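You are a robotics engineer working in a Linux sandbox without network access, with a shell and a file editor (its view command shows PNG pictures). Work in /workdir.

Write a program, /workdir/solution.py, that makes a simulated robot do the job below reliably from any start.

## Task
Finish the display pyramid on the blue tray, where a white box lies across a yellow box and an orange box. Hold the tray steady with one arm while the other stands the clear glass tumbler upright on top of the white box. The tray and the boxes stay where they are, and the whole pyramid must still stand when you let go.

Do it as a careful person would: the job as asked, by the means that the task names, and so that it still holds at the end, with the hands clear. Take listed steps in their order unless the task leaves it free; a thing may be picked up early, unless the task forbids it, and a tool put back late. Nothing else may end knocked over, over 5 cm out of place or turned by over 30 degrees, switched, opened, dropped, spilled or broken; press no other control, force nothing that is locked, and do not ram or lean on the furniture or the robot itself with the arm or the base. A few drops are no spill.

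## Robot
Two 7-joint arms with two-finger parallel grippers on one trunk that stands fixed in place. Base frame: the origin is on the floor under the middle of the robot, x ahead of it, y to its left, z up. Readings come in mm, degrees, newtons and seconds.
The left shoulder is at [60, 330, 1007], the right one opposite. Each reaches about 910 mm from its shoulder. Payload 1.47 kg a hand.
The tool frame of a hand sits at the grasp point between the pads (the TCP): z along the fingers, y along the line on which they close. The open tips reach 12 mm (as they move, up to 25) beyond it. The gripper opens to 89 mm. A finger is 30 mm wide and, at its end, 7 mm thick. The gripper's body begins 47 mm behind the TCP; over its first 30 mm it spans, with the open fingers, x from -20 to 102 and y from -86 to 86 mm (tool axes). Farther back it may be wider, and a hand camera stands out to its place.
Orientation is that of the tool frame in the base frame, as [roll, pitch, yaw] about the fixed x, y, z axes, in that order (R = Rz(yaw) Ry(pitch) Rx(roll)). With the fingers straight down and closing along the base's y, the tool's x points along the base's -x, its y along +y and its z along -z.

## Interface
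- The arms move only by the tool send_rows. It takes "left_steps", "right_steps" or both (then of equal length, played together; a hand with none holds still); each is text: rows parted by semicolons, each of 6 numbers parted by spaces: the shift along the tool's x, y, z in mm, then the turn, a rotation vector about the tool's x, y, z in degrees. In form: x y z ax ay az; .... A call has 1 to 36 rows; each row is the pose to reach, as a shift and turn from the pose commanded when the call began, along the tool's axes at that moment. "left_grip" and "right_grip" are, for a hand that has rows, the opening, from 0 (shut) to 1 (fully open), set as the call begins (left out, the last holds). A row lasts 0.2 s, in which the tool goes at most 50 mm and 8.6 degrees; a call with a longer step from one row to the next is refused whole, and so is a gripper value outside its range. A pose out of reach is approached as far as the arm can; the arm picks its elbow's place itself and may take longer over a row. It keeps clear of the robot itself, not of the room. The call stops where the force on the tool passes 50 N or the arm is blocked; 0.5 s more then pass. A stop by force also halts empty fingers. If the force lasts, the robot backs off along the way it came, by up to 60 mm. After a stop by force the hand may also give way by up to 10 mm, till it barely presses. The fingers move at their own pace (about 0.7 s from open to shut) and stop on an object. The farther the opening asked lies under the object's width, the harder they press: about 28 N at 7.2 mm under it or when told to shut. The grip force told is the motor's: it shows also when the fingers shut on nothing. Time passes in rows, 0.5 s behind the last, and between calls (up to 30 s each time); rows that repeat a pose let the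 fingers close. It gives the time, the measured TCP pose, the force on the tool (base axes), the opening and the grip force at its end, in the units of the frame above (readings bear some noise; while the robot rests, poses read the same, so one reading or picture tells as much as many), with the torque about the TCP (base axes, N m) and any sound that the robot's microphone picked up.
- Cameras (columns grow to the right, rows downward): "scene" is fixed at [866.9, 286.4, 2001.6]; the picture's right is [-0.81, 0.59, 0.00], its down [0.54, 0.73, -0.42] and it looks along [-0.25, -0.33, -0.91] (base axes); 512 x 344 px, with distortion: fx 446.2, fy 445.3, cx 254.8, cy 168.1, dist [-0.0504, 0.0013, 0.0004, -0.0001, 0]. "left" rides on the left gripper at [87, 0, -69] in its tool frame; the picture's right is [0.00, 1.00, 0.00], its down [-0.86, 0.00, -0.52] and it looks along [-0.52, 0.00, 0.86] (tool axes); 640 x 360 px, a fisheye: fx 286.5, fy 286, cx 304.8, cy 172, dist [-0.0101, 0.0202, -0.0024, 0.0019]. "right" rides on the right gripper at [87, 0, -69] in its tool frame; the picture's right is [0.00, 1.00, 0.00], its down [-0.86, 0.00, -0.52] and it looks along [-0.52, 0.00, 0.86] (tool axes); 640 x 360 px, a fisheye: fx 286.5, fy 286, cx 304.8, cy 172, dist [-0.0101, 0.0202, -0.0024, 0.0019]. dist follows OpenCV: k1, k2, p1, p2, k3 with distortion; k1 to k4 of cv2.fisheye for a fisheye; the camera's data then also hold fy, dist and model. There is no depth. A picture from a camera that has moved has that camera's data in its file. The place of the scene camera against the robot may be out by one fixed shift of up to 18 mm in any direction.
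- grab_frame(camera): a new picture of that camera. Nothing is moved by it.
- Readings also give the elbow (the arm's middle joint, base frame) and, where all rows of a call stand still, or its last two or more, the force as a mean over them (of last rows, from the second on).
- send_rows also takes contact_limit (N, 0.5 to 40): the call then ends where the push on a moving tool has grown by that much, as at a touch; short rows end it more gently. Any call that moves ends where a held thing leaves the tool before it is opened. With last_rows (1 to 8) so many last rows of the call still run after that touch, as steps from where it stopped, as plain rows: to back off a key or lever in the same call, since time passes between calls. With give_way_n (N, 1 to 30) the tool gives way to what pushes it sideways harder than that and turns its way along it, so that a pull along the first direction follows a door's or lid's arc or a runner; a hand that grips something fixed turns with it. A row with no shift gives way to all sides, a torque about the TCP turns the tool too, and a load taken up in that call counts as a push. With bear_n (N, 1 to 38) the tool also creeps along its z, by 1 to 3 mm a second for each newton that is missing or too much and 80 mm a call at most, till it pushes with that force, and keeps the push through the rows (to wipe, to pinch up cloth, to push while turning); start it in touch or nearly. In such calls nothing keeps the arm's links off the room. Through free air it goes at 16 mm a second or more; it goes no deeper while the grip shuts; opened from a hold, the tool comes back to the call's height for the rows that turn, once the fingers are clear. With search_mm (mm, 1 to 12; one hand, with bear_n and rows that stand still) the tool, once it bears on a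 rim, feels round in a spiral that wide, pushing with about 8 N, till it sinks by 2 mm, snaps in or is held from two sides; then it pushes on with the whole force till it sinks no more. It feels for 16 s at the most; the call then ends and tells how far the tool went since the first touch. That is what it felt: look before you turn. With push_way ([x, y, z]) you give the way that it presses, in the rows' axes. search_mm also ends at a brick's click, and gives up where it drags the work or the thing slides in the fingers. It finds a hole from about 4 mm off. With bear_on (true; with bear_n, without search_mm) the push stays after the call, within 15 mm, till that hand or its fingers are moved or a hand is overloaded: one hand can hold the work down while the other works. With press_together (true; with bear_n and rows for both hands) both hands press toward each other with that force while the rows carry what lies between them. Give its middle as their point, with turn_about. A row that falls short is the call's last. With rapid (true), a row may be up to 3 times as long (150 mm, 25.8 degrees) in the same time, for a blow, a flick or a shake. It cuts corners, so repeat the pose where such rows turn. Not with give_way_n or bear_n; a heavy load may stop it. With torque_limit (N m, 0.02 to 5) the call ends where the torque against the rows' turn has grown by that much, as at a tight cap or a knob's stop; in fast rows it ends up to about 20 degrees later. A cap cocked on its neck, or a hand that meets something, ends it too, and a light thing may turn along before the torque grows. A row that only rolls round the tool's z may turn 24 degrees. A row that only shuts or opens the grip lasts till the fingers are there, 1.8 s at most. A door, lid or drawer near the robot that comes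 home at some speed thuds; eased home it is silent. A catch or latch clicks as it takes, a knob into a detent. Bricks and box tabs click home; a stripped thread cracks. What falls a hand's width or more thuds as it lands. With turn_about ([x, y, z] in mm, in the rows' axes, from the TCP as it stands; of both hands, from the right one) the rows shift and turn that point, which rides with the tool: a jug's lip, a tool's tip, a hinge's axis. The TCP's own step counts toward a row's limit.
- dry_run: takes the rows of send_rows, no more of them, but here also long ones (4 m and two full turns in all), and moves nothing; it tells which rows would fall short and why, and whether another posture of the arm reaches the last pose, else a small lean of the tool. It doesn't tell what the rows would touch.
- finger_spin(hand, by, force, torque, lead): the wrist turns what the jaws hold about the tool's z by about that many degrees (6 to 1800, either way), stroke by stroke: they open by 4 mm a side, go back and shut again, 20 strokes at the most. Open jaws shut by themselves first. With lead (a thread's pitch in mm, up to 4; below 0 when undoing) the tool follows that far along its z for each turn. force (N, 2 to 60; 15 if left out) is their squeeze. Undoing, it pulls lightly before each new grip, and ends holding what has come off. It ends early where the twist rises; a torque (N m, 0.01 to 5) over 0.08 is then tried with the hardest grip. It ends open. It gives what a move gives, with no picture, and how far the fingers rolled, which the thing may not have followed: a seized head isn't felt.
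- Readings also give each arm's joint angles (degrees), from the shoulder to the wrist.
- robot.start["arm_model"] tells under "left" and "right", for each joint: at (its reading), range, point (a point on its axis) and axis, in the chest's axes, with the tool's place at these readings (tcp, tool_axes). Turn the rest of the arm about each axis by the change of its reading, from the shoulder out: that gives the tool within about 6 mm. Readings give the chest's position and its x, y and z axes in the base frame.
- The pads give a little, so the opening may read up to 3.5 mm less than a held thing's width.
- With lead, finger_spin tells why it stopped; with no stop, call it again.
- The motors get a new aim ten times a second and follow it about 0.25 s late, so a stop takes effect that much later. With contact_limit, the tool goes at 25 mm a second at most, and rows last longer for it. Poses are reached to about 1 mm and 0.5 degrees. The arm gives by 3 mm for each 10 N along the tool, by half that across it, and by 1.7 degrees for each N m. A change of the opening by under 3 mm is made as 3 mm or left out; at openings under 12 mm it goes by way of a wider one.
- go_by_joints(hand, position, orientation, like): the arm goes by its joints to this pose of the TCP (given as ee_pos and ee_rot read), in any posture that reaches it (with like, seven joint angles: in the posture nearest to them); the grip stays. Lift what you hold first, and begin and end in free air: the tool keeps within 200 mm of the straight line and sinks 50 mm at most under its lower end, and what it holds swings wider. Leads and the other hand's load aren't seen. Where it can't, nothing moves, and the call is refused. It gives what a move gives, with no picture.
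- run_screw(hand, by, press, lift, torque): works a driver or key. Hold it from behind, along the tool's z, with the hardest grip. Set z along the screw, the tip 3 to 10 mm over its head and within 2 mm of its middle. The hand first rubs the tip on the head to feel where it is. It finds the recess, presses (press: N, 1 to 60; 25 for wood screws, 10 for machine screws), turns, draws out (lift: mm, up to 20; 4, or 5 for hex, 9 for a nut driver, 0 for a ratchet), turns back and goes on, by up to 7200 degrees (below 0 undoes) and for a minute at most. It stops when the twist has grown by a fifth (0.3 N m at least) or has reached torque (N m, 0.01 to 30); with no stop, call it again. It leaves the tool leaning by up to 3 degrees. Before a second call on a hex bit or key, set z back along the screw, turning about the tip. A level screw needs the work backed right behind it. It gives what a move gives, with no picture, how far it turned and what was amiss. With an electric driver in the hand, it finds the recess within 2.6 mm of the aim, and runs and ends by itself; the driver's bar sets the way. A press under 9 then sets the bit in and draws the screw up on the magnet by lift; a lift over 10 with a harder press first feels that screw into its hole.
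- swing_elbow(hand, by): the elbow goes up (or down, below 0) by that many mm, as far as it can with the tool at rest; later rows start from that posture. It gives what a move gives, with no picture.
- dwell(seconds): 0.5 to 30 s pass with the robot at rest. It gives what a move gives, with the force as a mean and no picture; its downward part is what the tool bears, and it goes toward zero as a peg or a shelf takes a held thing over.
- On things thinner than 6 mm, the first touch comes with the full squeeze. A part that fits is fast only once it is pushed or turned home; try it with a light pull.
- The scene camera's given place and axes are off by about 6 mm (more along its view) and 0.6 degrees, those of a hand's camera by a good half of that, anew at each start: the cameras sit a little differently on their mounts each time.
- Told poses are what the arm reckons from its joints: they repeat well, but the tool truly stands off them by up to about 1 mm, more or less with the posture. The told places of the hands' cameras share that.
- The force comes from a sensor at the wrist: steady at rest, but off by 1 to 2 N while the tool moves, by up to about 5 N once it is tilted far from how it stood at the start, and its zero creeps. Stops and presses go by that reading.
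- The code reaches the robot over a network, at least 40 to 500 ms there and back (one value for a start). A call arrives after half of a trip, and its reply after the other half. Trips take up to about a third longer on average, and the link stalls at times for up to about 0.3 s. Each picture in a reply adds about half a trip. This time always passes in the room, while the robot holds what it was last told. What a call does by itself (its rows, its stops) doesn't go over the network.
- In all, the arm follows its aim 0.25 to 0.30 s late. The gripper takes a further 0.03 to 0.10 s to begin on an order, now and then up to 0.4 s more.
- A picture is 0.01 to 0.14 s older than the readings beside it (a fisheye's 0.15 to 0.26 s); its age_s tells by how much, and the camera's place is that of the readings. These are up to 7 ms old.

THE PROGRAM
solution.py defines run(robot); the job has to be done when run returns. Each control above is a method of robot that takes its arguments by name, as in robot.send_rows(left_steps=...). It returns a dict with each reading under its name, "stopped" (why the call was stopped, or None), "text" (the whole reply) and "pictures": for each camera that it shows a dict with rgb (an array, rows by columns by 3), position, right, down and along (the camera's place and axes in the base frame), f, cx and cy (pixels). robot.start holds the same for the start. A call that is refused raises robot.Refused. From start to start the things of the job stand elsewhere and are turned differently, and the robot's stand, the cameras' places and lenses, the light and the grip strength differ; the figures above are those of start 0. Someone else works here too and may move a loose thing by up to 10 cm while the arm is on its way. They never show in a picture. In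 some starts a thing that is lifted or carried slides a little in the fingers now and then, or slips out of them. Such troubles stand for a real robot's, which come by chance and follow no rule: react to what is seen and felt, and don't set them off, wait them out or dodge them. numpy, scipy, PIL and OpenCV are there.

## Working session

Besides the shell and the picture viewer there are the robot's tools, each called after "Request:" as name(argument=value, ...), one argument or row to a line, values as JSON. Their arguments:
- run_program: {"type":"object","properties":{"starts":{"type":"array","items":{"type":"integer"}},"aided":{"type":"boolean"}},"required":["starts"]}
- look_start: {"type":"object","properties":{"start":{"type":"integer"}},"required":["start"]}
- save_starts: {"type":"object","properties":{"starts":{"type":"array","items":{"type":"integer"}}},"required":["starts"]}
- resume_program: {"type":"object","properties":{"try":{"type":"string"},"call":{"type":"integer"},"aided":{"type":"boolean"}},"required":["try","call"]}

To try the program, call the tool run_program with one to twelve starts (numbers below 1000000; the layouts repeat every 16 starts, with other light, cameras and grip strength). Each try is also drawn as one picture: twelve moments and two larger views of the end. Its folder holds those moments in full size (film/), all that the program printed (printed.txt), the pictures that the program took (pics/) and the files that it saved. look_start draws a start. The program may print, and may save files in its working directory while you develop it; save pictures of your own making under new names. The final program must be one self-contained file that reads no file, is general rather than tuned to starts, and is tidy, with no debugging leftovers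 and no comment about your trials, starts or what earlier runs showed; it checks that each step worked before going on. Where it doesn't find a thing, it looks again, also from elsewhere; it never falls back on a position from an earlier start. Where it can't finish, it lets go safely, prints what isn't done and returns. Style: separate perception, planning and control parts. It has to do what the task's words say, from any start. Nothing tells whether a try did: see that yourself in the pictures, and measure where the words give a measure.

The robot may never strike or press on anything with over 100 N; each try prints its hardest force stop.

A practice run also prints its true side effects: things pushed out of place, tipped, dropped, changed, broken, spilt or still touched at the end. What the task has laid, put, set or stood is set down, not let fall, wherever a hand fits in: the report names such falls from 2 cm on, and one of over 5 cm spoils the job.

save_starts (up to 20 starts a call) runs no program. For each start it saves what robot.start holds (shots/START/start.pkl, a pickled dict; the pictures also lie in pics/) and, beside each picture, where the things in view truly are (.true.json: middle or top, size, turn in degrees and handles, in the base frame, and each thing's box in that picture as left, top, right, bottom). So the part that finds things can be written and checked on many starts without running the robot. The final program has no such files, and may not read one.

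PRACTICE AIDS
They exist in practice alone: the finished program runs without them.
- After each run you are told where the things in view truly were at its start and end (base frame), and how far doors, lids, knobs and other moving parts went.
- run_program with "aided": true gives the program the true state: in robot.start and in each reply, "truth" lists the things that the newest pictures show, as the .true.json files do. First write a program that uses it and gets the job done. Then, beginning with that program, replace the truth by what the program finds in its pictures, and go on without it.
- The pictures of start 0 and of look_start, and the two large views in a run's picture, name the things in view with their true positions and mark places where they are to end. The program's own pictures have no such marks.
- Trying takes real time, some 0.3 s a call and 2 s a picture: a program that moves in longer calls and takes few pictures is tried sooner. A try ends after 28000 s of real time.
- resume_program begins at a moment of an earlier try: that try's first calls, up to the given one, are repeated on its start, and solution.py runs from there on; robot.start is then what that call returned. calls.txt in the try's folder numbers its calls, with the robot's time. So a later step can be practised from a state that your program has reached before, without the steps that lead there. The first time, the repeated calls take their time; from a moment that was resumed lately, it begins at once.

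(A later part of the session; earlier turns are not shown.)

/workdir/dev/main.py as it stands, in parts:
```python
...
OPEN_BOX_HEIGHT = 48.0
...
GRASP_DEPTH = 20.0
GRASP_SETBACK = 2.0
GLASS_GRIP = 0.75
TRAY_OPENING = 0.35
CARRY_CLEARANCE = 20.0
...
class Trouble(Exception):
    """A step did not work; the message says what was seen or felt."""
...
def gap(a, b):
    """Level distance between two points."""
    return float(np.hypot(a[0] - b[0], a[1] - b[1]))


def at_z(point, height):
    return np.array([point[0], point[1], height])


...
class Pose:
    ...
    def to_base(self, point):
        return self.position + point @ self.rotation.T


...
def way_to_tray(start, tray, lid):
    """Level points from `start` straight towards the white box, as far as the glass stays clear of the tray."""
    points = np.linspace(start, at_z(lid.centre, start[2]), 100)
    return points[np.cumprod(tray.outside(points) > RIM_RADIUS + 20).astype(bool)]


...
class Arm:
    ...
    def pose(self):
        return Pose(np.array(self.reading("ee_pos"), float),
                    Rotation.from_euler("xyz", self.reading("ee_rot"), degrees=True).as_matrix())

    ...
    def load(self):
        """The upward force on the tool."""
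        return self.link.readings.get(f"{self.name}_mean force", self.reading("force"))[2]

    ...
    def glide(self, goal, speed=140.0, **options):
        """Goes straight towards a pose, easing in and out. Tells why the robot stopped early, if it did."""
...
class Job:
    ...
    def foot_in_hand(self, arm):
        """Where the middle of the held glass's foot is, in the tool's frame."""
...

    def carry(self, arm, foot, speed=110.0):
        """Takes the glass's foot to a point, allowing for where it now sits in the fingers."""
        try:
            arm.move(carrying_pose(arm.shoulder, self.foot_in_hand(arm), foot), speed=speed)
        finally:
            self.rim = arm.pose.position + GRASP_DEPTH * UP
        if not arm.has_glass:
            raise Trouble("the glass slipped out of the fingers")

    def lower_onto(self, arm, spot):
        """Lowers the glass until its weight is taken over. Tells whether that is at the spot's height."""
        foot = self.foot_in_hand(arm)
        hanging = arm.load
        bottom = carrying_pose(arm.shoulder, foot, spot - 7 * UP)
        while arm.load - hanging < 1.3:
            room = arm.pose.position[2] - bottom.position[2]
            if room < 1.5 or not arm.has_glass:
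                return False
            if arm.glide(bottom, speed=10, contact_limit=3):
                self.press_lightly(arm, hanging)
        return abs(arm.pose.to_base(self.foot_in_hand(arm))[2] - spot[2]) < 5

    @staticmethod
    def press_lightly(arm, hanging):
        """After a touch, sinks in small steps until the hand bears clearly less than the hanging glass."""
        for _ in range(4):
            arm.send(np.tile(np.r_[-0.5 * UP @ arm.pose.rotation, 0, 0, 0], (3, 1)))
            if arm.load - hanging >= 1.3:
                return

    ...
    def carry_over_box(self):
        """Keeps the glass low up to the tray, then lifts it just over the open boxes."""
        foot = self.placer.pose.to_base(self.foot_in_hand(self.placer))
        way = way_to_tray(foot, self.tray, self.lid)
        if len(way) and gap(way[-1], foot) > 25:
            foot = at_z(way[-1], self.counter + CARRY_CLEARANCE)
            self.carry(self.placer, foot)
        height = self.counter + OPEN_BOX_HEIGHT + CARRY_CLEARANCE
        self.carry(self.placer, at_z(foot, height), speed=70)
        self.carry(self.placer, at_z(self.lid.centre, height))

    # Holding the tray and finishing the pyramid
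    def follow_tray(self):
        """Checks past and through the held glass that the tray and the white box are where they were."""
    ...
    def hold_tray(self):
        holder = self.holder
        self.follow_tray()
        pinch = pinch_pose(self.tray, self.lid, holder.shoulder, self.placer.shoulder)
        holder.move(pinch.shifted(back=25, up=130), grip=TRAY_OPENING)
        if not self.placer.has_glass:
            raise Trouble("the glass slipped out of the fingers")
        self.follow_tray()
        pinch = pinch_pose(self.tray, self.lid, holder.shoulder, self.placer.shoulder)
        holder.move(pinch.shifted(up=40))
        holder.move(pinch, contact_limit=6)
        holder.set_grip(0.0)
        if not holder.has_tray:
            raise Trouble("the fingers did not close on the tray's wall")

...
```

```bash
cd /workdir && python3 dev/ana.py 006; cat dev/wrap.py; cat dev/ana.py
```

```text
006_start1 69s end [ 0.  0. 64.] tray [ 0. -2.  0.] | 
006_start3 72s end [ 0.  1. 64.] tray [0. 1. 0.] | 
006_start4 72s end [-1.  1. 64.] tray [0. 2. 0.] | moved@approach [ 85. -16.   0.]
006_start5 72s end [ 0.  1. 64.] tray [0. 1. 0.] | 
006_start6 74s end [ 0.  1. 64.] tray [0. 0. 0.] | moved@approach [-15.  52.   0.]
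006_start9 70s end [ 2. -1. 64.] tray [ 0. -1.  0.] | moved@approach [  3. -86.   0.]
006_start11 72s end [ 0.  2. 64.] tray [ 0. -1.  0.] | moved@approach [80. 17.  0.]
006_start13 78s end [ 0.  2. 64.] tray [0. 0. 0.] | 
006_start14 79s end [ 1.  1. 64.] tray [0. 1. 0.] | 
006_start15 73s end [-2.  1. 64.] tray [ 0. -1.  0.] | 
006_start24 69s end [-1.  1. 64.] tray [0. 0. 0.] | 
006_start28 100s end [-2.  0. 64.] tray [0. 0. 0.] | moved@approach [  8. -99.   0.]


_run = run
def run(robot):
    import pickle, sys
    log = [("start", "start", {}, robot.start, 0)]
    class Spy:
        Refused = robot.Refused
        start = robot.start
        def __getattr__(self, name):
            def call(**kw):
                f = sys._getframe(1); names = []
                while f and f.f_code.co_name != "run":
                    names.append(f.f_code.co_name); f = f.f_back
                r = getattr(robot, name)(**kw)
                log.append(("/".join(n for n in names[::-1] if n not in ("call", "send", "glide", "picture")), name, kw, r, 0))
                return r
            return call
    try:
        _run(Spy())
    finally:
        pickle.dump(log, open("log2.pkl", "wb"))
import pickle,sys,glob,numpy as np,re
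from scipy.spatial.transform import Rotation
np.set_printoptions(precision=1,suppress=True)
def load(run):
    th={}; out=[]; last=None
    for tag,name,kw,r,_ in pickle.load(open(run+'/log2.pkl','rb')):
        T=r.get('truth'); T=T['things'] if isinstance(T,dict) else T
        for t in T or []: th[t['name']]=t
        if 't' in r: last=r
        out.append((tag,name,kw,r,dict(th),last))
    return out
def hand(kw): return kw.get('hand') or ('left' if 'left_steps' in kw else 'right')
def full(run,a=0,b=999):
    for i,(tag,name,kw,r,th,last) in enumerate(load(run)):
        if 't' not in r or not a<=i<=b: continue
        h=hand(kw); t=th.get('tumbler',{})
        print(i,r['t'],tag[-34:],h[0],r[h+'_ee_pos'],'Fz',r.get(h+'_mean force',r[h+'_force'])[2],'w',r[h+'_width'],'T',t.get('centre'),t.get('tilt'),(r['stopped'] or '')[17:70],[r[k] for k in r if 'sound' in k or 'hear' in k] or '')
def brief(run):
    L=load(run); ev=[]; rel0=None; t0=L[0][4].get('tumbler'); 
    for tag,name,kw,r,th,last in L:
        if 't' not in r or 'tumbler' not in th: continue
        t=th['tumbler']; T=np.array(t['centre']); short=[x for x in tag.split('/') if x not in('move','carry')][-1] if tag else ''
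        held=[h for h in('left','right') if 70<r[h+'_width']<84 and r[h+'_gripper_force']>8]
        if held:
            h=held[0]; R=Rotation.from_euler('xyz',r[h+'_ee_rot'],degrees=True).as_matrix(); d=T-r[h+'_ee_pos']; rel=np.array([d@np.cross([0,0,1],R[:,1]),d[2],t['tilt']])
            if rel0 is not None and np.abs(rel-rel0).max()>2: ev.append(f'slid@{short} {rel-rel0}')
            rel0=rel
        else:
            if rel0 is not None and not any(x in tag for x in('release','free_hands')): ev.append(f'LOST@{short} from z{t0["centre"][2]} to {T} tilt {t["tilt"]}')
            elif rel0 is None and np.linalg.norm(T-t0['centre'])>2.5: ev.append(f'moved@{short} {T-t0["centre"]}')
            rel0=None
        t0=t
        if r['stopped'] and 'lower_onto' not in tag and 'left the tool' not in r['stopped']: ev.append(f'STOP@{short} '+r['stopped'][:60])
    th=L[-1][4]; s=L[0][4]; 
    fin=np.array(th['tumbler']['centre'])-th['valve box']['centre'] if 'tumbler' in th else None
    tr=np.array(th['stock tray']['centre'])-s['stock tray']['centre'] if 'tumbler' in th else None
    print(run.split('/')[-1],f"{L[-1][5]['t']:.0f}s",'end',fin,'tray',tr,'|','; '.join(ev))
    for l in open(run+'/printed.txt'):
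        if not l.startswith('Done'): print('     >',l.strip()[:170])
if __name__=='__main__':
    if sys.argv[1]=='f': full(sys.argv[2],*map(int,sys.argv[3:]))
    else:
        for run in sorted(glob.glob(f'/workdir/runs/{sys.argv[1]}_*'),key=lambda x:int(re.findall(r'\d+',x)[-1])): brief(run)
```

```bash
cd /workdir && sed -n 330,525p dev/main.py
```

```text
        cv2.circle(score, (int(j), int(i)), int(15 / step), 0.0, -1)
        rings.append(fit_ring(view, grid[i + border, j + border], RIM_RADIUS, margin))
    return max(rings, key=lambda ring: ring.support)


def find_standing_glass(view, floor, reach):
    """The middle of the rim of the glass, standing upright within `reach` of a point and at its height."""
    expected = floor + GLASS_HEIGHT * UP
    ring = search_rim(view, expected, reach)
    tolerance = 2 + 0.035 * np.linalg.norm(ring.centre - view.eye)
    if ring.support < 0.6 or abs(ring.centre[2] - expected[2]) > tolerance:
        return None
    return view.at_height(ring.centre, expected[2])


def find_rim_in_hand(view, expected):
    """The middle of the rim of the glass between the fingers, where it may have slid down."""
    ring = fit_ring(view, expected - 8 * UP, RIM_RADIUS, line_margin(view, expected), span=(10, 10, 18))
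    return ring.centre if ring.support > 0.4 else None


# ---------------------------------------------------------------------------
# Planning
# ---------------------------------------------------------------------------

def leaning(heading, lean):
    """Tool axes with the fingers leaning from straight down towards a heading, and the camera above them."""
    ahead, angle = level(heading), np.radians(lean)
    x = ahead * np.cos(angle) + UP * np.sin(angle)
    z = ahead * np.sin(angle) - UP * np.cos(angle)
    return np.column_stack([x, np.cross(z, x), z])


@dataclass
class Pose:
    position: np.ndarray
    rotation: np.ndarray

    def shifted(self, back=0.0, up=0.0):
        """The same pose, drawn back level against the tool's heading, and raised."""
        ahead = np.cross(UP, self.rotation[:, 1])
        return Pose(self.position - back * ahead + up * UP, self.rotation)

    def to_tool(self, point):
        return (point - self.position) @ self.rotation

    def to_base(self, point):
        return self.position + point @ self.rotation.T


def spare_reach(shoulder, pose):
    """How much farther the arm could stretch in this pose."""
    offset = pose.to_tool(shoulder) + [0, 0, TOOL_LENGTH]
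    return WRIST_REACH - np.hypot(np.hypot(*offset[:2]) - WRIST_OFFSET, offset[2])


def grasp_pose(shoulder, rim):
    """Fingers on both sides of the glass just under its rim, coming from the shoulder."""
    return Pose(rim - GRASP_DEPTH * UP, leaning(bearing(rim - shoulder), GLASS_LEAN)).shifted(back=GRASP_SETBACK)


def can_grasp(shoulder, rim, spare=8.0):
    return spare_reach(shoulder, grasp_pose(shoulder, rim)) > spare


def carrying_pose(shoulder, foot_in_tool, foot):
    """The pose that has the foot of the held glass at this point."""
    rotation = leaning(bearing(foot - shoulder), GLASS_LEAN)
    return Pose(foot - rotation @ foot_in_tool, rotation)


def overlook_pose(shoulder, point, height):
    """The hand that far above a point, which lies ahead of the fingers in its picture."""
    return Pose(point, leaning(bearing(point - shoulder), GLASS_LEAN)).shifted(back=0.35 * height, up=height)


def parking_pose(shoulder, counter):
    """High up before the arm's own shoulder, out of the other arm's way."""
    position = at_z(shoulder + [330, 90 * np.sign(shoulder[1]), 0], counter + 350)
    return Pose(position, leaning(bearing(position - shoulder), TRAY_LEAN))


def pinch_pose(tray, lid, holder_shoulder, placer_shoulder):
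    """Fingers astride the tray's wall: near a corner, within reach and as far as can be from the other arm."""
    arm_line = np.linspace(placer_shoulder, lid.centre, 50)
    options = []
    for middle, normal, length in tray.sides():
        along = np.cross(UP, normal)
        for end in (-1, 1):
            point = middle + end * (length / 2 - 50) * along - TRAY_WALL / 2 * normal + 4 * UP
            heading = bearing(along * np.sign(along @ (point - holder_shoulder)))
            pose = Pose(point, leaning(heading, TRAY_LEAN))
            if spare_reach(holder_shoulder, pose) > 15:
                options.append((min(gap(point, other) for other in arm_line), pose))
    room, pose = max(options, key=lambda option: option[0], default=(0, None))
    if room < 165:
        raise Trouble("the free hand cannot reach the tray clear of the other arm")
    return pose


def way_to_tray(start, tray, lid):
    """Level points from `start` straight towards the white box, as far as the glass stays clear of the tray."""
    points = np.linspace(start, at_z(lid.centre, start[2]), 100)
    return points[np.cumprod(tray.outside(points) > RIM_RADIUS + 20).astype(bool)]


def lookouts(shoulder, around, counter):
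    """Poses within reach from which the hand camera covers the counter round a point."""
    for offset in [(0, 0), (0, 200), (0, -200), (0, 400), (0, -400), (150, 100), (150, -100)]:
        pose = overlook_pose(shoulder, at_z(around + [*offset, 0], counter), 300)
        if spare_reach(shoulder, pose) > 20 and gap(pose.position, shoulder) > 400:
            yield pose


# ---------------------------------------------------------------------------
# Control
# ---------------------------------------------------------------------------

class Link:
    """The robot with its latest readings."""

    def __init__(self, robot):
        self.robot = robot
        self.readings = robot.start

    def call(self, control, **arguments):
        try:
            self.readings = getattr(self.robot, control)(**arguments)
        except self.robot.Refused as refusal:
            raise Trouble(f"{control} was refused: {refusal}") from refusal
        return self.readings["stopped"]

    def picture(self, camera):
        return self.robot.grab_frame(camera=camera)["pictures"][camera]


class Arm:
    """One arm with its gripper and its camera."""

    def __init__(self, link, name):
        self.link, self.name = link, name
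        start = link.robot.start
        model = start["arm_model"][name]
        self.shoulder = np.array(start["chest position"]) + np.array(model["point"][0]) @ np.array(start["chest axes"])
        self.swivel_sign = np.sign(model["axis"][0][2])
        self.start_picture, self.start_pose = start["pictures"][name], self.pose
        self.mount_error = None

    def reading(self, name):
        return self.link.readings[f"{self.name}_{name}"]

    @property
    def pose(self):
        return Pose(np.array(self.reading("ee_pos"), float),
                    Rotation.from_euler("xyz", self.reading("ee_rot"), degrees=True).as_matrix())

    @property
    def load(self):
        """The upward force on the tool."""
        return self.link.readings.get(f"{self.name}_mean force", self.reading("force"))[2]

    def grips(self, least, most):
        return least < self.reading("width") < most and self.reading("gripper_force") > 8

    @property
    def has_glass(self):
        return self.grips(2 * FOOT_RADIUS + 2, 2 * RIM_RADIUS + 8)

    @property
    def has_tray(self):
        return self.grips(TRAY_WALL - 2, TRAY_WALL + 4)

    def look(self):
        """A new view from the hand camera, whose mount is measured against the fingers while they are open."""
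        picture = self.link.picture(self.name)
        if self.mount_error is None and self.reading("width") > 85:
            told = View(self.start_picture)
            self.mount_error = find_mount_error(
                [picture, self.start_picture], lambda points: (self.start_pose.to_base(points) - told.eye) @ told.axes.T,
                self.reading("width"))
        return View(picture, np.zeros(3) if self.mount_error is None else self.mount_error)

    def send(self, rows, grip=None, **options):
        options[f"{self.name}_steps"] = "; ".join(" ".join(f"{value:.2f}" for value in row) for row in rows)
        if grip is not None:
            options[f"{self.name}_grip"] = grip
        return self.link.call("send_rows", **options)

    def glide(self, goal, speed=140.0, **options):
        """Goes straight towards a pose, easing in and out. Tells why the robot stopped early, if it did."""
        here = self.pose
        shift = here.to_tool(goal.position)
        turn = Rotation.from_matrix(here.rotation.T @ goal.rotation).as_rotvec(degrees=True)
        count = int(np.clip(np.ceil(max(np.linalg.norm(shift) / (0.2 * speed), np.linalg.norm(turn) / 5)), 2, 34))
        shares = np.r_[(1 - np.cos(np.pi * np.arange(1, count + 1) / count)) / 2, 1, 1]
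        return self.send(np.outer(shares, np.r_[shift, turn]), **options)
```

```bash
cd /workdir && python3 dev/ana.py f runs/006_start28; ls runs/006_start28; cat runs/006_start28/printed.txt
```

```text
0 0.0 start r [431.0, -169.0, 1029.9] Fz 0.0 w 88.8 T [570.0, 345.0, 766.0] 0  
1 3.8 get_ready/swing l [390.0, 419.9, 1060.9] Fz 1.0 w 88.8 T [570.0, 345.0, 766.0] 0  
2 7.5 get_ready/swing r [678.1, -115.0, 996.1] Fz -0.1 w 88.8 T [570.0, 345.0, 766.0] 0  
3 8.9 survey_tray/move r [676.7, -115.5, 996.0] Fz -0.38 w 88.8 T [570.0, 345.0, 766.0] 0  
6 12.0 within_reach/pick_up/approach/move l [511.6, 353.7, 930.5] Fz 2.04 w 88.8 T [570.0, 345.0, 766.0] 0  
8 14.3 within_reach/pick_up/approach/move l [520.8, 342.8, 846.0] Fz 1.72 w 88.8 T [578.0, 246.0, 766.0] 0  
10 16.2 within_reach/pick_up/approach/move l [525.9, 285.9, 845.9] Fz 1.83 w 88.8 T [578.0, 246.0, 766.0] 0  
12 17.8 within_reach/pick_up/approach/move l [529.0, 253.9, 845.6] Fz 1.84 w 88.8 T [578.0, 246.0, 766.0] 0  
14 21.9 bring_within_reach/pick_up/move l [575.8, 245.8, 790.2] Fz 1.88 w 88.8 T [578.0, 246.0, 766.0] 0  
16 23.9 ring_within_reach/pick_up/set_grip l [575.7, 245.6, 790.5] Fz 2.35 w 78.0 T [578.0, 247.0, 766.0] 0  
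18 26.1 ng_within_reach/pick_up/carry/move l [575.3, 245.7, 810.7] Fz -0.93 w 78.0 T [578.0, 247.0, 786.0] 0  
20 27.9 bring_within_reach/carry/move l [573.1, 246.1, 810.1] Fz -0.82 w 78.0 T [576.0, 248.0, 785.0] 0  
22 31.1 bring_within_reach/lower_onto l [573.0, 245.7, 790.6] Fz -0.4 w 78.0 T [575.0, 247.0, 766.0] 0  (left hand): the force on the tool changed by as muc 
23 32.3 hin_reach/lower_onto/press_lightly l [573.2, 245.7, 790.5] Fz 0.59 w 78.0 T [575.0, 247.0, 766.0] 0  
25 34.2 ring_within_reach/release/set_grip l [573.2, 245.8, 790.5] Fz 1.8 w 88.3 T [575.0, 247.0, 766.0] 0  
26 36.6 bring_within_reach/release/move l [525.3, 253.7, 845.6] Fz 1.83 w 88.3 T [575.0, 247.0, 766.0] 0  
27 38.4 ing_within_reach/park/rise_to/move l [525.4, 253.4, 948.5] Fz 1.92 w 88.3 T [575.0, 247.0, 766.0] 0  
28 41.2 bring_within_reach/park/move l [391.5, 420.8, 1068.6] Fz 1.03 w 88.3 T [575.0, 247.0, 766.0] 0  
29 44.8 pick_up/approach/move r [527.2, 192.1, 931.3] Fz -0.45 w 88.8 T [575.0, 247.0, 766.0] 0  
31 46.8 pick_up/approach/move r [541.4, 209.7, 844.9] Fz -0.55 w 88.8 T [575.0, 247.0, 766.0] 0  
33 51.0 pick_up/move r [574.7, 245.3, 791.1] Fz -0.69 w 88.8 T [575.0, 247.0, 766.0] 0  
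35 53.1 pick_up/set_grip r [574.5, 245.4, 791.3] Fz -0.32 w 77.2 T [576.0, 247.0, 766.0] 0  
37 55.3 pick_up/carry/move r [573.9, 245.8, 811.2] Fz -3.14 w 77.2 T [575.0, 247.0, 786.0] 0  
40 58.3 carry_over_box/carry/move r [623.8, 137.5, 810.5] Fz -2.92 w 77.2 T [626.0, 139.0, 785.0] 0  
42 60.5 carry_over_box/carry/move r [624.0, 138.9, 859.7] Fz -3.21 w 77.2 T [626.0, 140.0, 834.0] 0  
44 64.8 carry_over_box/carry/move r [746.4, -121.3, 859.7] Fz -3.14 w 77.2 T [749.0, -120.0, 834.0] 0  
46 69.5 hold_tray/move l [639.4, 78.2, 887.7] Fz 1.17 w 31.2 T [749.0, -120.0, 835.0] 0  
48 71.5 hold_tray/move l [663.5, 77.7, 797.4] Fz 0.99 w 31.2 T [749.0, -121.0, 835.0] 0  
49 74.1 hold_tray/move l [663.2, 76.7, 757.6] Fz 1.11 w 31.2 T [749.0, -120.0, 835.0] 0  
50 75.9 hold_tray/set_grip l [663.1, 77.0, 757.3] Fz 1.46 w 2.9 T [749.0, -120.0, 835.0] 0  
53 78.1 stand_on_box/carry/move r [746.1, -121.0, 843.6] Fz -3.09 w 77.2 T [748.0, -120.0, 818.0] 1  
55 80.8 stand_on_box/lower_onto r [745.8, -121.2, 830.0] Fz -2.2 w 77.2 T [748.0, -120.0, 805.0] 0 (right hand): the force on the tool changed by as muc 
56 82.0 nd_on_box/lower_onto/press_lightly r [745.8, -121.1, 830.0] Fz -1.54 w 77.2 T [748.0, -120.0, 805.0] 0  
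58 84.1 stand_on_box/release/set_grip r [745.8, -121.0, 829.3] Fz -0.62 w 88.8 T [748.0, -120.0, 805.0] 0  
59 86.5 stand_on_box/release/move r [700.6, -134.6, 884.3] Fz -0.43 w 88.8 T [748.0, -120.0, 805.0] 0  
60 88.1 stand_on_box/move r [676.6, -142.8, 945.0] Fz -0.55 w 88.8 T [748.0, -120.0, 805.0] 0  
61 89.9 let_go_of_tray/set_grip l [663.2, 77.0, 757.4] Fz 1.12 w 30.8 T [748.0, -120.0, 805.0] 0  
62 91.7 let_go_of_tray/move l [662.9, 76.7, 817.5] Fz 1.13 w 30.8 T [748.0, -120.0, 805.0] 0  
63 93.7 let_go_of_tray/park/rise_to/move l [663.0, 76.8, 948.2] Fz 1.2 w 30.8 T [748.0, -120.0, 805.0] 0  
64 98.1 let_go_of_tray/park/move l [390.1, 419.3, 1069.0] Fz 1.11 w 88.8 T [748.0, -120.0, 805.0] 0  
66 100.0 check_pyramid/move r [655.4, -148.1, 1037.3] Fz -0.35 w 88.8 T [748.0, -120.0, 805.0] 0  
calls.txt
film
film.png
log2.pkl
pics
printed.txt
solution.py
Done: the glass stands upright on the white box, and both hands are clear.
```

```bash
cd /workdir && python3 dev/ana.py 005; python3 dev/ana.py f runs/005_start8 8 40; python3 dev/ana.py f runs/005_start12 8 40; ls runs
```

```text
005_start0 79s end [ 3.  0. 64.] tray [ 0. -1.  0.] | 
005_start2 73s end [-2. -1. 64.] tray [ 0. -1.  0.] | 
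005_start7 79s end [-1.  0. 64.] tray [0. 0. 0.] | 
005_start8 82s end [ 1.  1. 64.] tray [0. 1. 0.] | slid@carry_over_box [  2.6 -21.4   0. ]
005_start10 90s end [ 0.  1. 64.] tray [0. 0. 0.] | moved@approach [ 11. -80.   0.]
005_start12 74s end [ 5.  2. 64.] tray [ 0. -1.  0.] | slid@pick_up [  2.7 -21.6   0. ]; slid@carry_over_box [-1.5 -5.   4. ]
9 18.5 pick_up/approach/move r [617.8, 131.8, 845.4] Fz -0.23 w 88.7 T [657.0, 164.0, 766.0] 0  
11 23.3 pick_up/move r [655.3, 163.1, 789.6] Fz -0.33 w 88.7 T [657.0, 164.0, 766.0] 0  
13 25.9 pick_up/set_grip r [655.3, 163.2, 789.8] Fz -0.21 w 77.5 T [657.0, 164.0, 766.0] 0  
15 28.7 pick_up/carry/move r [655.2, 163.1, 809.6] Fz -3.04 w 77.5 T [657.0, 163.0, 786.0] 0  
18 32.4 carry_over_box/carry/move r [687.2, 88.7, 811.0] Fz 2.33 w 78.5 T [691.0, 90.0, 766.0] 0  
20 35.3 carry_over_box/carry/move r [684.5, 89.9, 877.1] Fz -2.93 w 78.5 T [688.0, 91.0, 832.0] 1  
22 40.0 carry_over_box/carry/move r [795.5, -169.1, 879.2] Fz -3.27 w 77.5 T [799.0, -170.0, 834.0] 1  
24 45.6 hold_tray/move l [691.6, 30.7, 887.0] Fz -0.17 w 30.8 T [799.0, -170.0, 834.0] 1  
26 48.1 hold_tray/move l [715.6, 29.0, 797.7] Fz -0.15 w 30.8 T [799.0, -170.0, 834.0] 1  
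27 51.0 hold_tray/move l [714.9, 30.4, 756.5] Fz -0.14 w 30.8 T [799.0, -170.0, 834.0] 1  
28 53.0 hold_tray/set_grip l [714.8, 29.7, 756.8] Fz 0.09 w 2.9 T [799.0, -170.0, 834.0] 1  
31 56.2 stand_on_box/carry/move r [795.6, -169.8, 864.4] Fz -3.0 w 77.5 T [799.0, -170.0, 817.0] 2  
33 59.2 stand_on_box/lower_onto r [796.8, -168.6, 853.4] Fz -3.0 w 77.5 T [800.0, -169.0, 806.0] 2 (right hand): the force on the tool changed by as muc 
34 60.6 nd_on_box/lower_onto/press_lightly r [796.3, -168.3, 853.4] Fz -1.8 w 77.5 T [800.0, -169.0, 806.0] 2  
35 62.0 nd_on_box/lower_onto/press_lightly r [796.3, -168.5, 853.3] Fz -0.93 w 77.5 T [800.0, -169.0, 806.0] 2  
37 64.6 stand_on_box/release/set_grip r [796.3, -168.9, 852.6] Fz -0.4 w 88.7 T [801.0, -169.0, 805.0] 0  
38 67.2 stand_on_box/release/move r [749.7, -179.1, 907.5] Fz -0.52 w 88.7 T [801.0, -169.0, 805.0] 0  
39 69.0 stand_on_box/move r [724.4, -184.7, 967.5] Fz -0.32 w 88.7 T [801.0, -169.0, 805.0] 0  
40 70.8 let_go_of_tray/set_grip l [714.8, 29.7, 756.8] Fz -0.23 w 30.8 T [801.0, -169.0, 805.0] 0  
9 17.4 pick_up/approach/move r [540.8, 304.9, 847.4] Fz -0.38 w 88.8 T [570.0, 345.0, 766.0] 0  
11 21.7 pick_up/move r [569.1, 343.7, 792.3] Fz -0.44 w 88.8 T [570.0, 345.0, 766.0] 0  
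13 23.9 pick_up/set_grip r [569.2, 343.6, 792.5] Fz -0.3 w 78.4 T [570.0, 345.0, 766.0] 0  
15 26.4 pick_up/carry/move r [569.6, 344.4, 814.1] Fz 0.77 w 78.0 T [572.0, 348.0, 766.0] 0  
18 30.8 carry_over_box/carry/move r [649.1, 137.4, 833.5] Fz -2.97 w 78.0 T [652.0, 140.0, 785.0] 1  
20 33.2 carry_over_box/carry/move r [646.8, 136.6, 882.8] Fz -2.88 w 78.0 T [650.0, 140.0, 835.0] 0  
22 37.4 carry_over_box/carry/move r [745.1, -121.1, 883.8] Fz -2.52 w 78.0 T [748.0, -120.0, 831.0] 4  
24 42.3 hold_tray/move l [642.4, 77.9, 890.2] Fz -0.06 w 31.6 T [748.0, -120.0, 831.0] 4  
26 44.5 hold_tray/move l [666.6, 78.6, 799.4] Fz -0.22 w 31.6 T [748.0, -120.0, 831.0] 4  
27 47.2 hold_tray/move l [666.3, 78.3, 759.2] Fz -0.1 w 31.6 T [748.0, -120.0, 831.0] 4  
28 49.0 hold_tray/set_grip l [666.6, 79.0, 759.2] Fz 0.38 w 3.2 T [748.0, -120.0, 831.0] 4  
31 51.4 stand_on_box/carry/move r [749.3, -120.8, 872.8] Fz -2.59 w 78.0 T [753.0, -120.0, 820.0] 5  
33 54.2 stand_on_box/lower_onto r [750.2, -120.8, 859.4] Fz -2.1 w 78.0 T [753.0, -119.0, 807.0] 5 (right hand): the force on the tool changed by as muc 
34 55.4 nd_on_box/lower_onto/press_lightly r [750.4, -120.7, 859.4] Fz -1.13 w 78.0 T [754.0, -119.0, 807.0] 5  
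36 57.7 stand_on_box/release/set_grip r [750.5, -120.6, 858.9] Fz 0.09 w 88.8 T [755.0, -119.0, 805.0] 0  
37 60.2 stand_on_box/release/move r [704.5, -133.7, 913.7] Fz 0.05 w 88.8 T [755.0, -119.0, 805.0] 0  
38 61.9 stand_on_box/move r [680.8, -141.6, 974.1] Fz -0.07 w 88.8 T [755.0, -119.0, 805.0] 0  
39 63.5 let_go_of_tray/set_grip l [666.4, 78.7, 759.2] Fz 0.05 w 30.8 T [755.0, -119.0, 805.0] 0  
40 65.4 let_go_of_tray/move l [665.6, 78.6, 819.1] Fz -0.08 w 30.8 T [755.0, -119.0, 805.0] 0  
002_start1
003_start0
004_start0
004_start12
004_start4
004_start8
005_start0
005_start10
005_start12
005_start2
005_start7
005_start8
006_start1
006_start11
006_start13
006_start14
006_start15
006_start24
006_start28
006_start3
006_start4
006_start5
006_start6
006_start9
```

View /workdir/runs/006_start28/film.png

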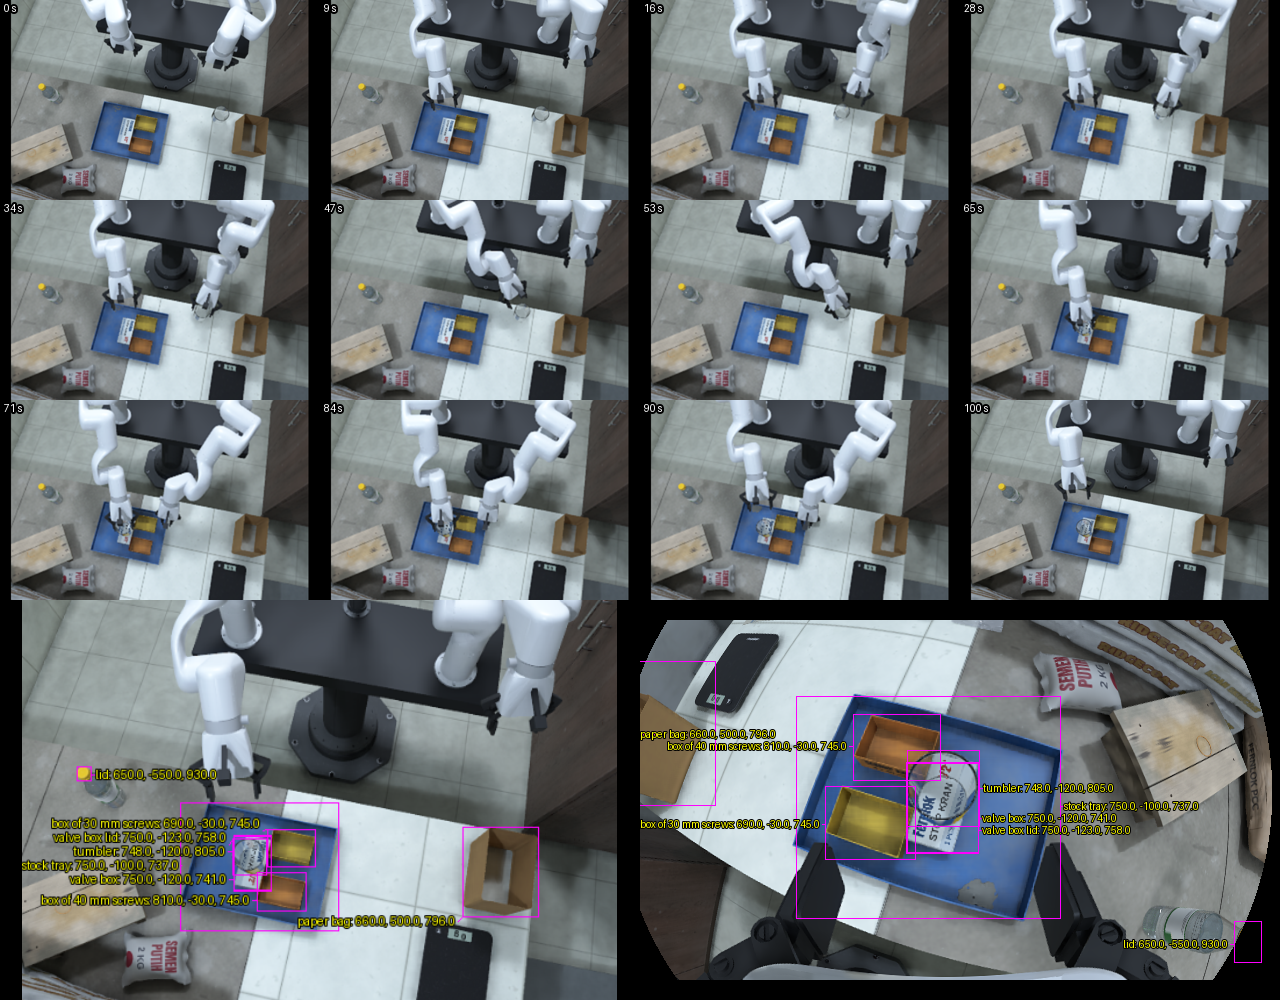

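```bash
cd /workdir && cp dev/main.py dev/main_v1.py && python3 - <<'EOF'
import json,glob,numpy as np
for s in range(16):
    f=glob.glob(f'shots/{s}/**/*scene*.true.json',recursive=True)[0]
    T=json.load(open(f)); T=T['things'] if isinstance(T,dict) else T
    d={t['name']:t for t in T}
    tr=np.array(d['stock tray']['centre'])
    print(s,tr,[ (np.array(d[n]['centre'])-tr).tolist() for n in ('valve box','box of 30 mm screws','box of 40 mm screws')],d['tumbler']['centre'])
print(d['box of 30 mm screws'],d['valve box'],d['tumbler'])
EOF
```

```text
Traceback (most recent call last):
  File "<stdin>", line 7, in <module>
KeyError: 'box of 40 mm screws'
```

```bash
cd /workdir && python3 - <<'EOF'
import json,glob,numpy as np
for s in range(16):
    d={}
    for f in glob.glob(f'shots/{s}/**/*.true.json',recursive=True):
        T=json.load(open(f)); T=T['things'] if isinstance(T,dict) else T
        d.update({t['name']:t for t in T})
    tr=np.array(d['stock tray']['centre'])
    print(s,tr,[ (np.array(d[n]['centre'])-tr).tolist() for n in ('valve box','box of 30 mm screws','box of 40 mm screws') if n in d],d['tumbler']['centre'])
print(d['box of 30 mm screws'],d['valve box'],d['tumbler'],sep='\n')
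EOF
```

```text
0 [ 750. -200.  737.] [[0.0, -20.0, 4.0], [-60.0, 70.0, 8.0]] [614.0, 130.0, 766.0]
1 [ 750. -150.  737.] [[0.0, -20.0, 4.0], [-60.0, 70.0, 8.0]] [612.0, 134.0, 766.0]
2 [ 750. -150.  737.] [[0.0, -20.0, 4.0], [-60.0, 70.0, 8.0], [60.0, 70.0, 8.0]] [696.0, 193.0, 766.0]
3 [ 750. -150.  737.] [[0.0, -20.0, 4.0], [-60.0, 70.0, 8.0]] [624.0, 133.0, 766.0]
4 [ 750. -150.  737.] [[0.0, -20.0, 4.0], [-60.0, 70.0, 8.0]] [641.0, 100.0, 766.0]
5 [ 750. -200.  737.] [[0.0, -20.0, 4.0], [-60.0, 70.0, 8.0]] [589.0, 159.0, 766.0]
6 [ 700. -150.  737.] [[0.0, -20.0, 4.0], [-60.0, 70.0, 8.0], [60.0, 70.0, 8.0]] [616.0, 142.0, 766.0]
7 [ 700. -150.  737.] [[0.0, -20.0, 4.0], [-60.0, 70.0, 8.0], [60.0, 70.0, 8.0]] [579.0, 156.0, 766.0]
8 [ 800. -150.  737.] [[0.0, -20.0, 4.0], [-60.0, 70.0, 8.0]] [657.0, 164.0, 766.0]
9 [ 750. -150.  737.] [[0.0, -20.0, 4.0], [-60.0, 70.0, 8.0]] [676.0, 198.0, 766.0]
10 [ 700. -150.  737.] [[0.0, -20.0, 4.0], [-60.0, 70.0, 8.0]] [563.0, 297.0, 766.0]
11 [ 750. -150.  737.] [[0.0, -20.0, 4.0], [-60.0, 70.0, 8.0]] [654.0, 103.0, 766.0]
12 [ 750. -100.  737.] [[0.0, -20.0, 4.0], [-60.0, 70.0, 8.0]] [570.0, 345.0, 766.0]
13 [ 750. -150.  737.] [[0.0, -20.0, 4.0], [-60.0, 70.0, 8.0]] [619.0, 146.0, 766.0]
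14 [ 700. -100.  737.] [[0.0, -20.0, 4.0], [-60.0, 70.0, 8.0]] [636.0, 234.0, 766.0]
15 [ 800. -150.  737.] [[0.0, -20.0, 4.0]] [634.0, 263.0, 766.0]Traceback (most recent call last):
  File "<stdin>", line 9, in <module>
KeyError: 'box of 30 mm screws'
```

```bash
cd /workdir && python3 - <<'EOF'
s=open('dev/main.py').read()

s=s.replace('''GRASP_SETBACK = 2.0
''','''GRASP_SETBACK = 2.0
TOLERATED_SLIDE = 9.0
''')

s=s.replace('''    def carry(self, arm, foot, speed=110.0):
        """Takes the glass's foot to a point, allowing for where it now sits in the fingers."""
''','''    def check_hold(self, arm):
        """Makes sure that the glass sits deep enough in the fingers to be carried on, and tells where its foot is."""
        foot = arm.pose.to_base(self.foot_in_hand(arm))
        slide = arm.pose.position[2] + GRASP_DEPTH - self.rim[2]
        if slide > TOLERATED_SLIDE:
            raise Trouble(f"the glass has slid {slide:.0f} mm down in the fingers")
        return foot

    def carry(self, arm, foot, speed=110.0):
        """Takes the glass's foot to a point, allowing for where it now sits in the fingers."""
''')

s=s.replace('''        while arm.load - hanging < 1.3:
            room = arm.pose.position[2] - bottom.position[2]
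            if room < 1.5 or not arm.has_glass:
                return False
            if arm.glide(bottom, speed=10, contact_limit=3):
                self.press_lightly(arm, hanging)
        return abs(arm.pose.to_base(self.foot_in_hand(arm))[2] - spot[2]) < 5
''','''        for _ in range(5):
            if arm.glide(bottom, speed=10, contact_limit=3):
                self.press_lightly(arm, hanging)
            if not arm.has_glass:
                raise Trouble("the glass slipped out of the fingers")
            if arm.load - hanging >= 1.3:
                return abs(arm.pose.to_base(self.foot_in_hand(arm))[2] - spot[2]) < 5
            if arm.pose.position[2] - bottom.position[2] < 1.5:
                break
        return False
''')

s=s.replace('''        foot = self.placer.pose.to_base(self.foot_in_hand(self.placer))
        way = way_to_tray(foot, self.tray, self.lid)
        if len(way) and gap(way[-1], foot) > 25:
            foot = at_z(way[-1], self.counter + CARRY_CLEARANCE)
            self.carry(self.placer, foot)
        height = self.counter + OPEN_BOX_HEIGHT + CARRY_CLEARANCE
        self.carry(self.placer, at_z(foot, height), speed=70)
        self.carry(self.placer, at_z(self.lid.centre, height))
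''','''        placer = self.placer
        foot = self.check_hold(placer)
        way = way_to_tray(foot, self.tray, self.lid)
        if len(way) and gap(way[-1], foot) > 25:
            self.carry(placer, at_z(way[-1], self.counter + CARRY_CLEARANCE))
            foot = self.check_hold(placer)
        height = self.counter + OPEN_BOX_HEIGHT + CARRY_CLEARANCE
        self.carry(placer, at_z(foot, height), speed=70)
        self.check_hold(placer)
        self.carry(placer, at_z(self.lid.centre, height))
        self.hover_over_box()

    def hover_over_box(self):
        self.follow_tray()
        self.carry(self.placer, at_z(self.lid.centre, self.counter + OPEN_BOX_HEIGHT + 5), speed=30)
''')
s=s.replace('''            self.follow_tray()
            self.carry(self.placer, at_z(self.lid.centre, self.counter + OPEN_BOX_HEIGHT + 5), speed=30)
            if not self.holder.has_tray:''','''            self.hover_over_box()
            if not self.holder.has_tray:''')
open('dev/main.py','w').write(s)
EOF
cat dev/main.py dev/wrap.py > solution.py && python3 -c "import solution"
```

```text
(no output)
```

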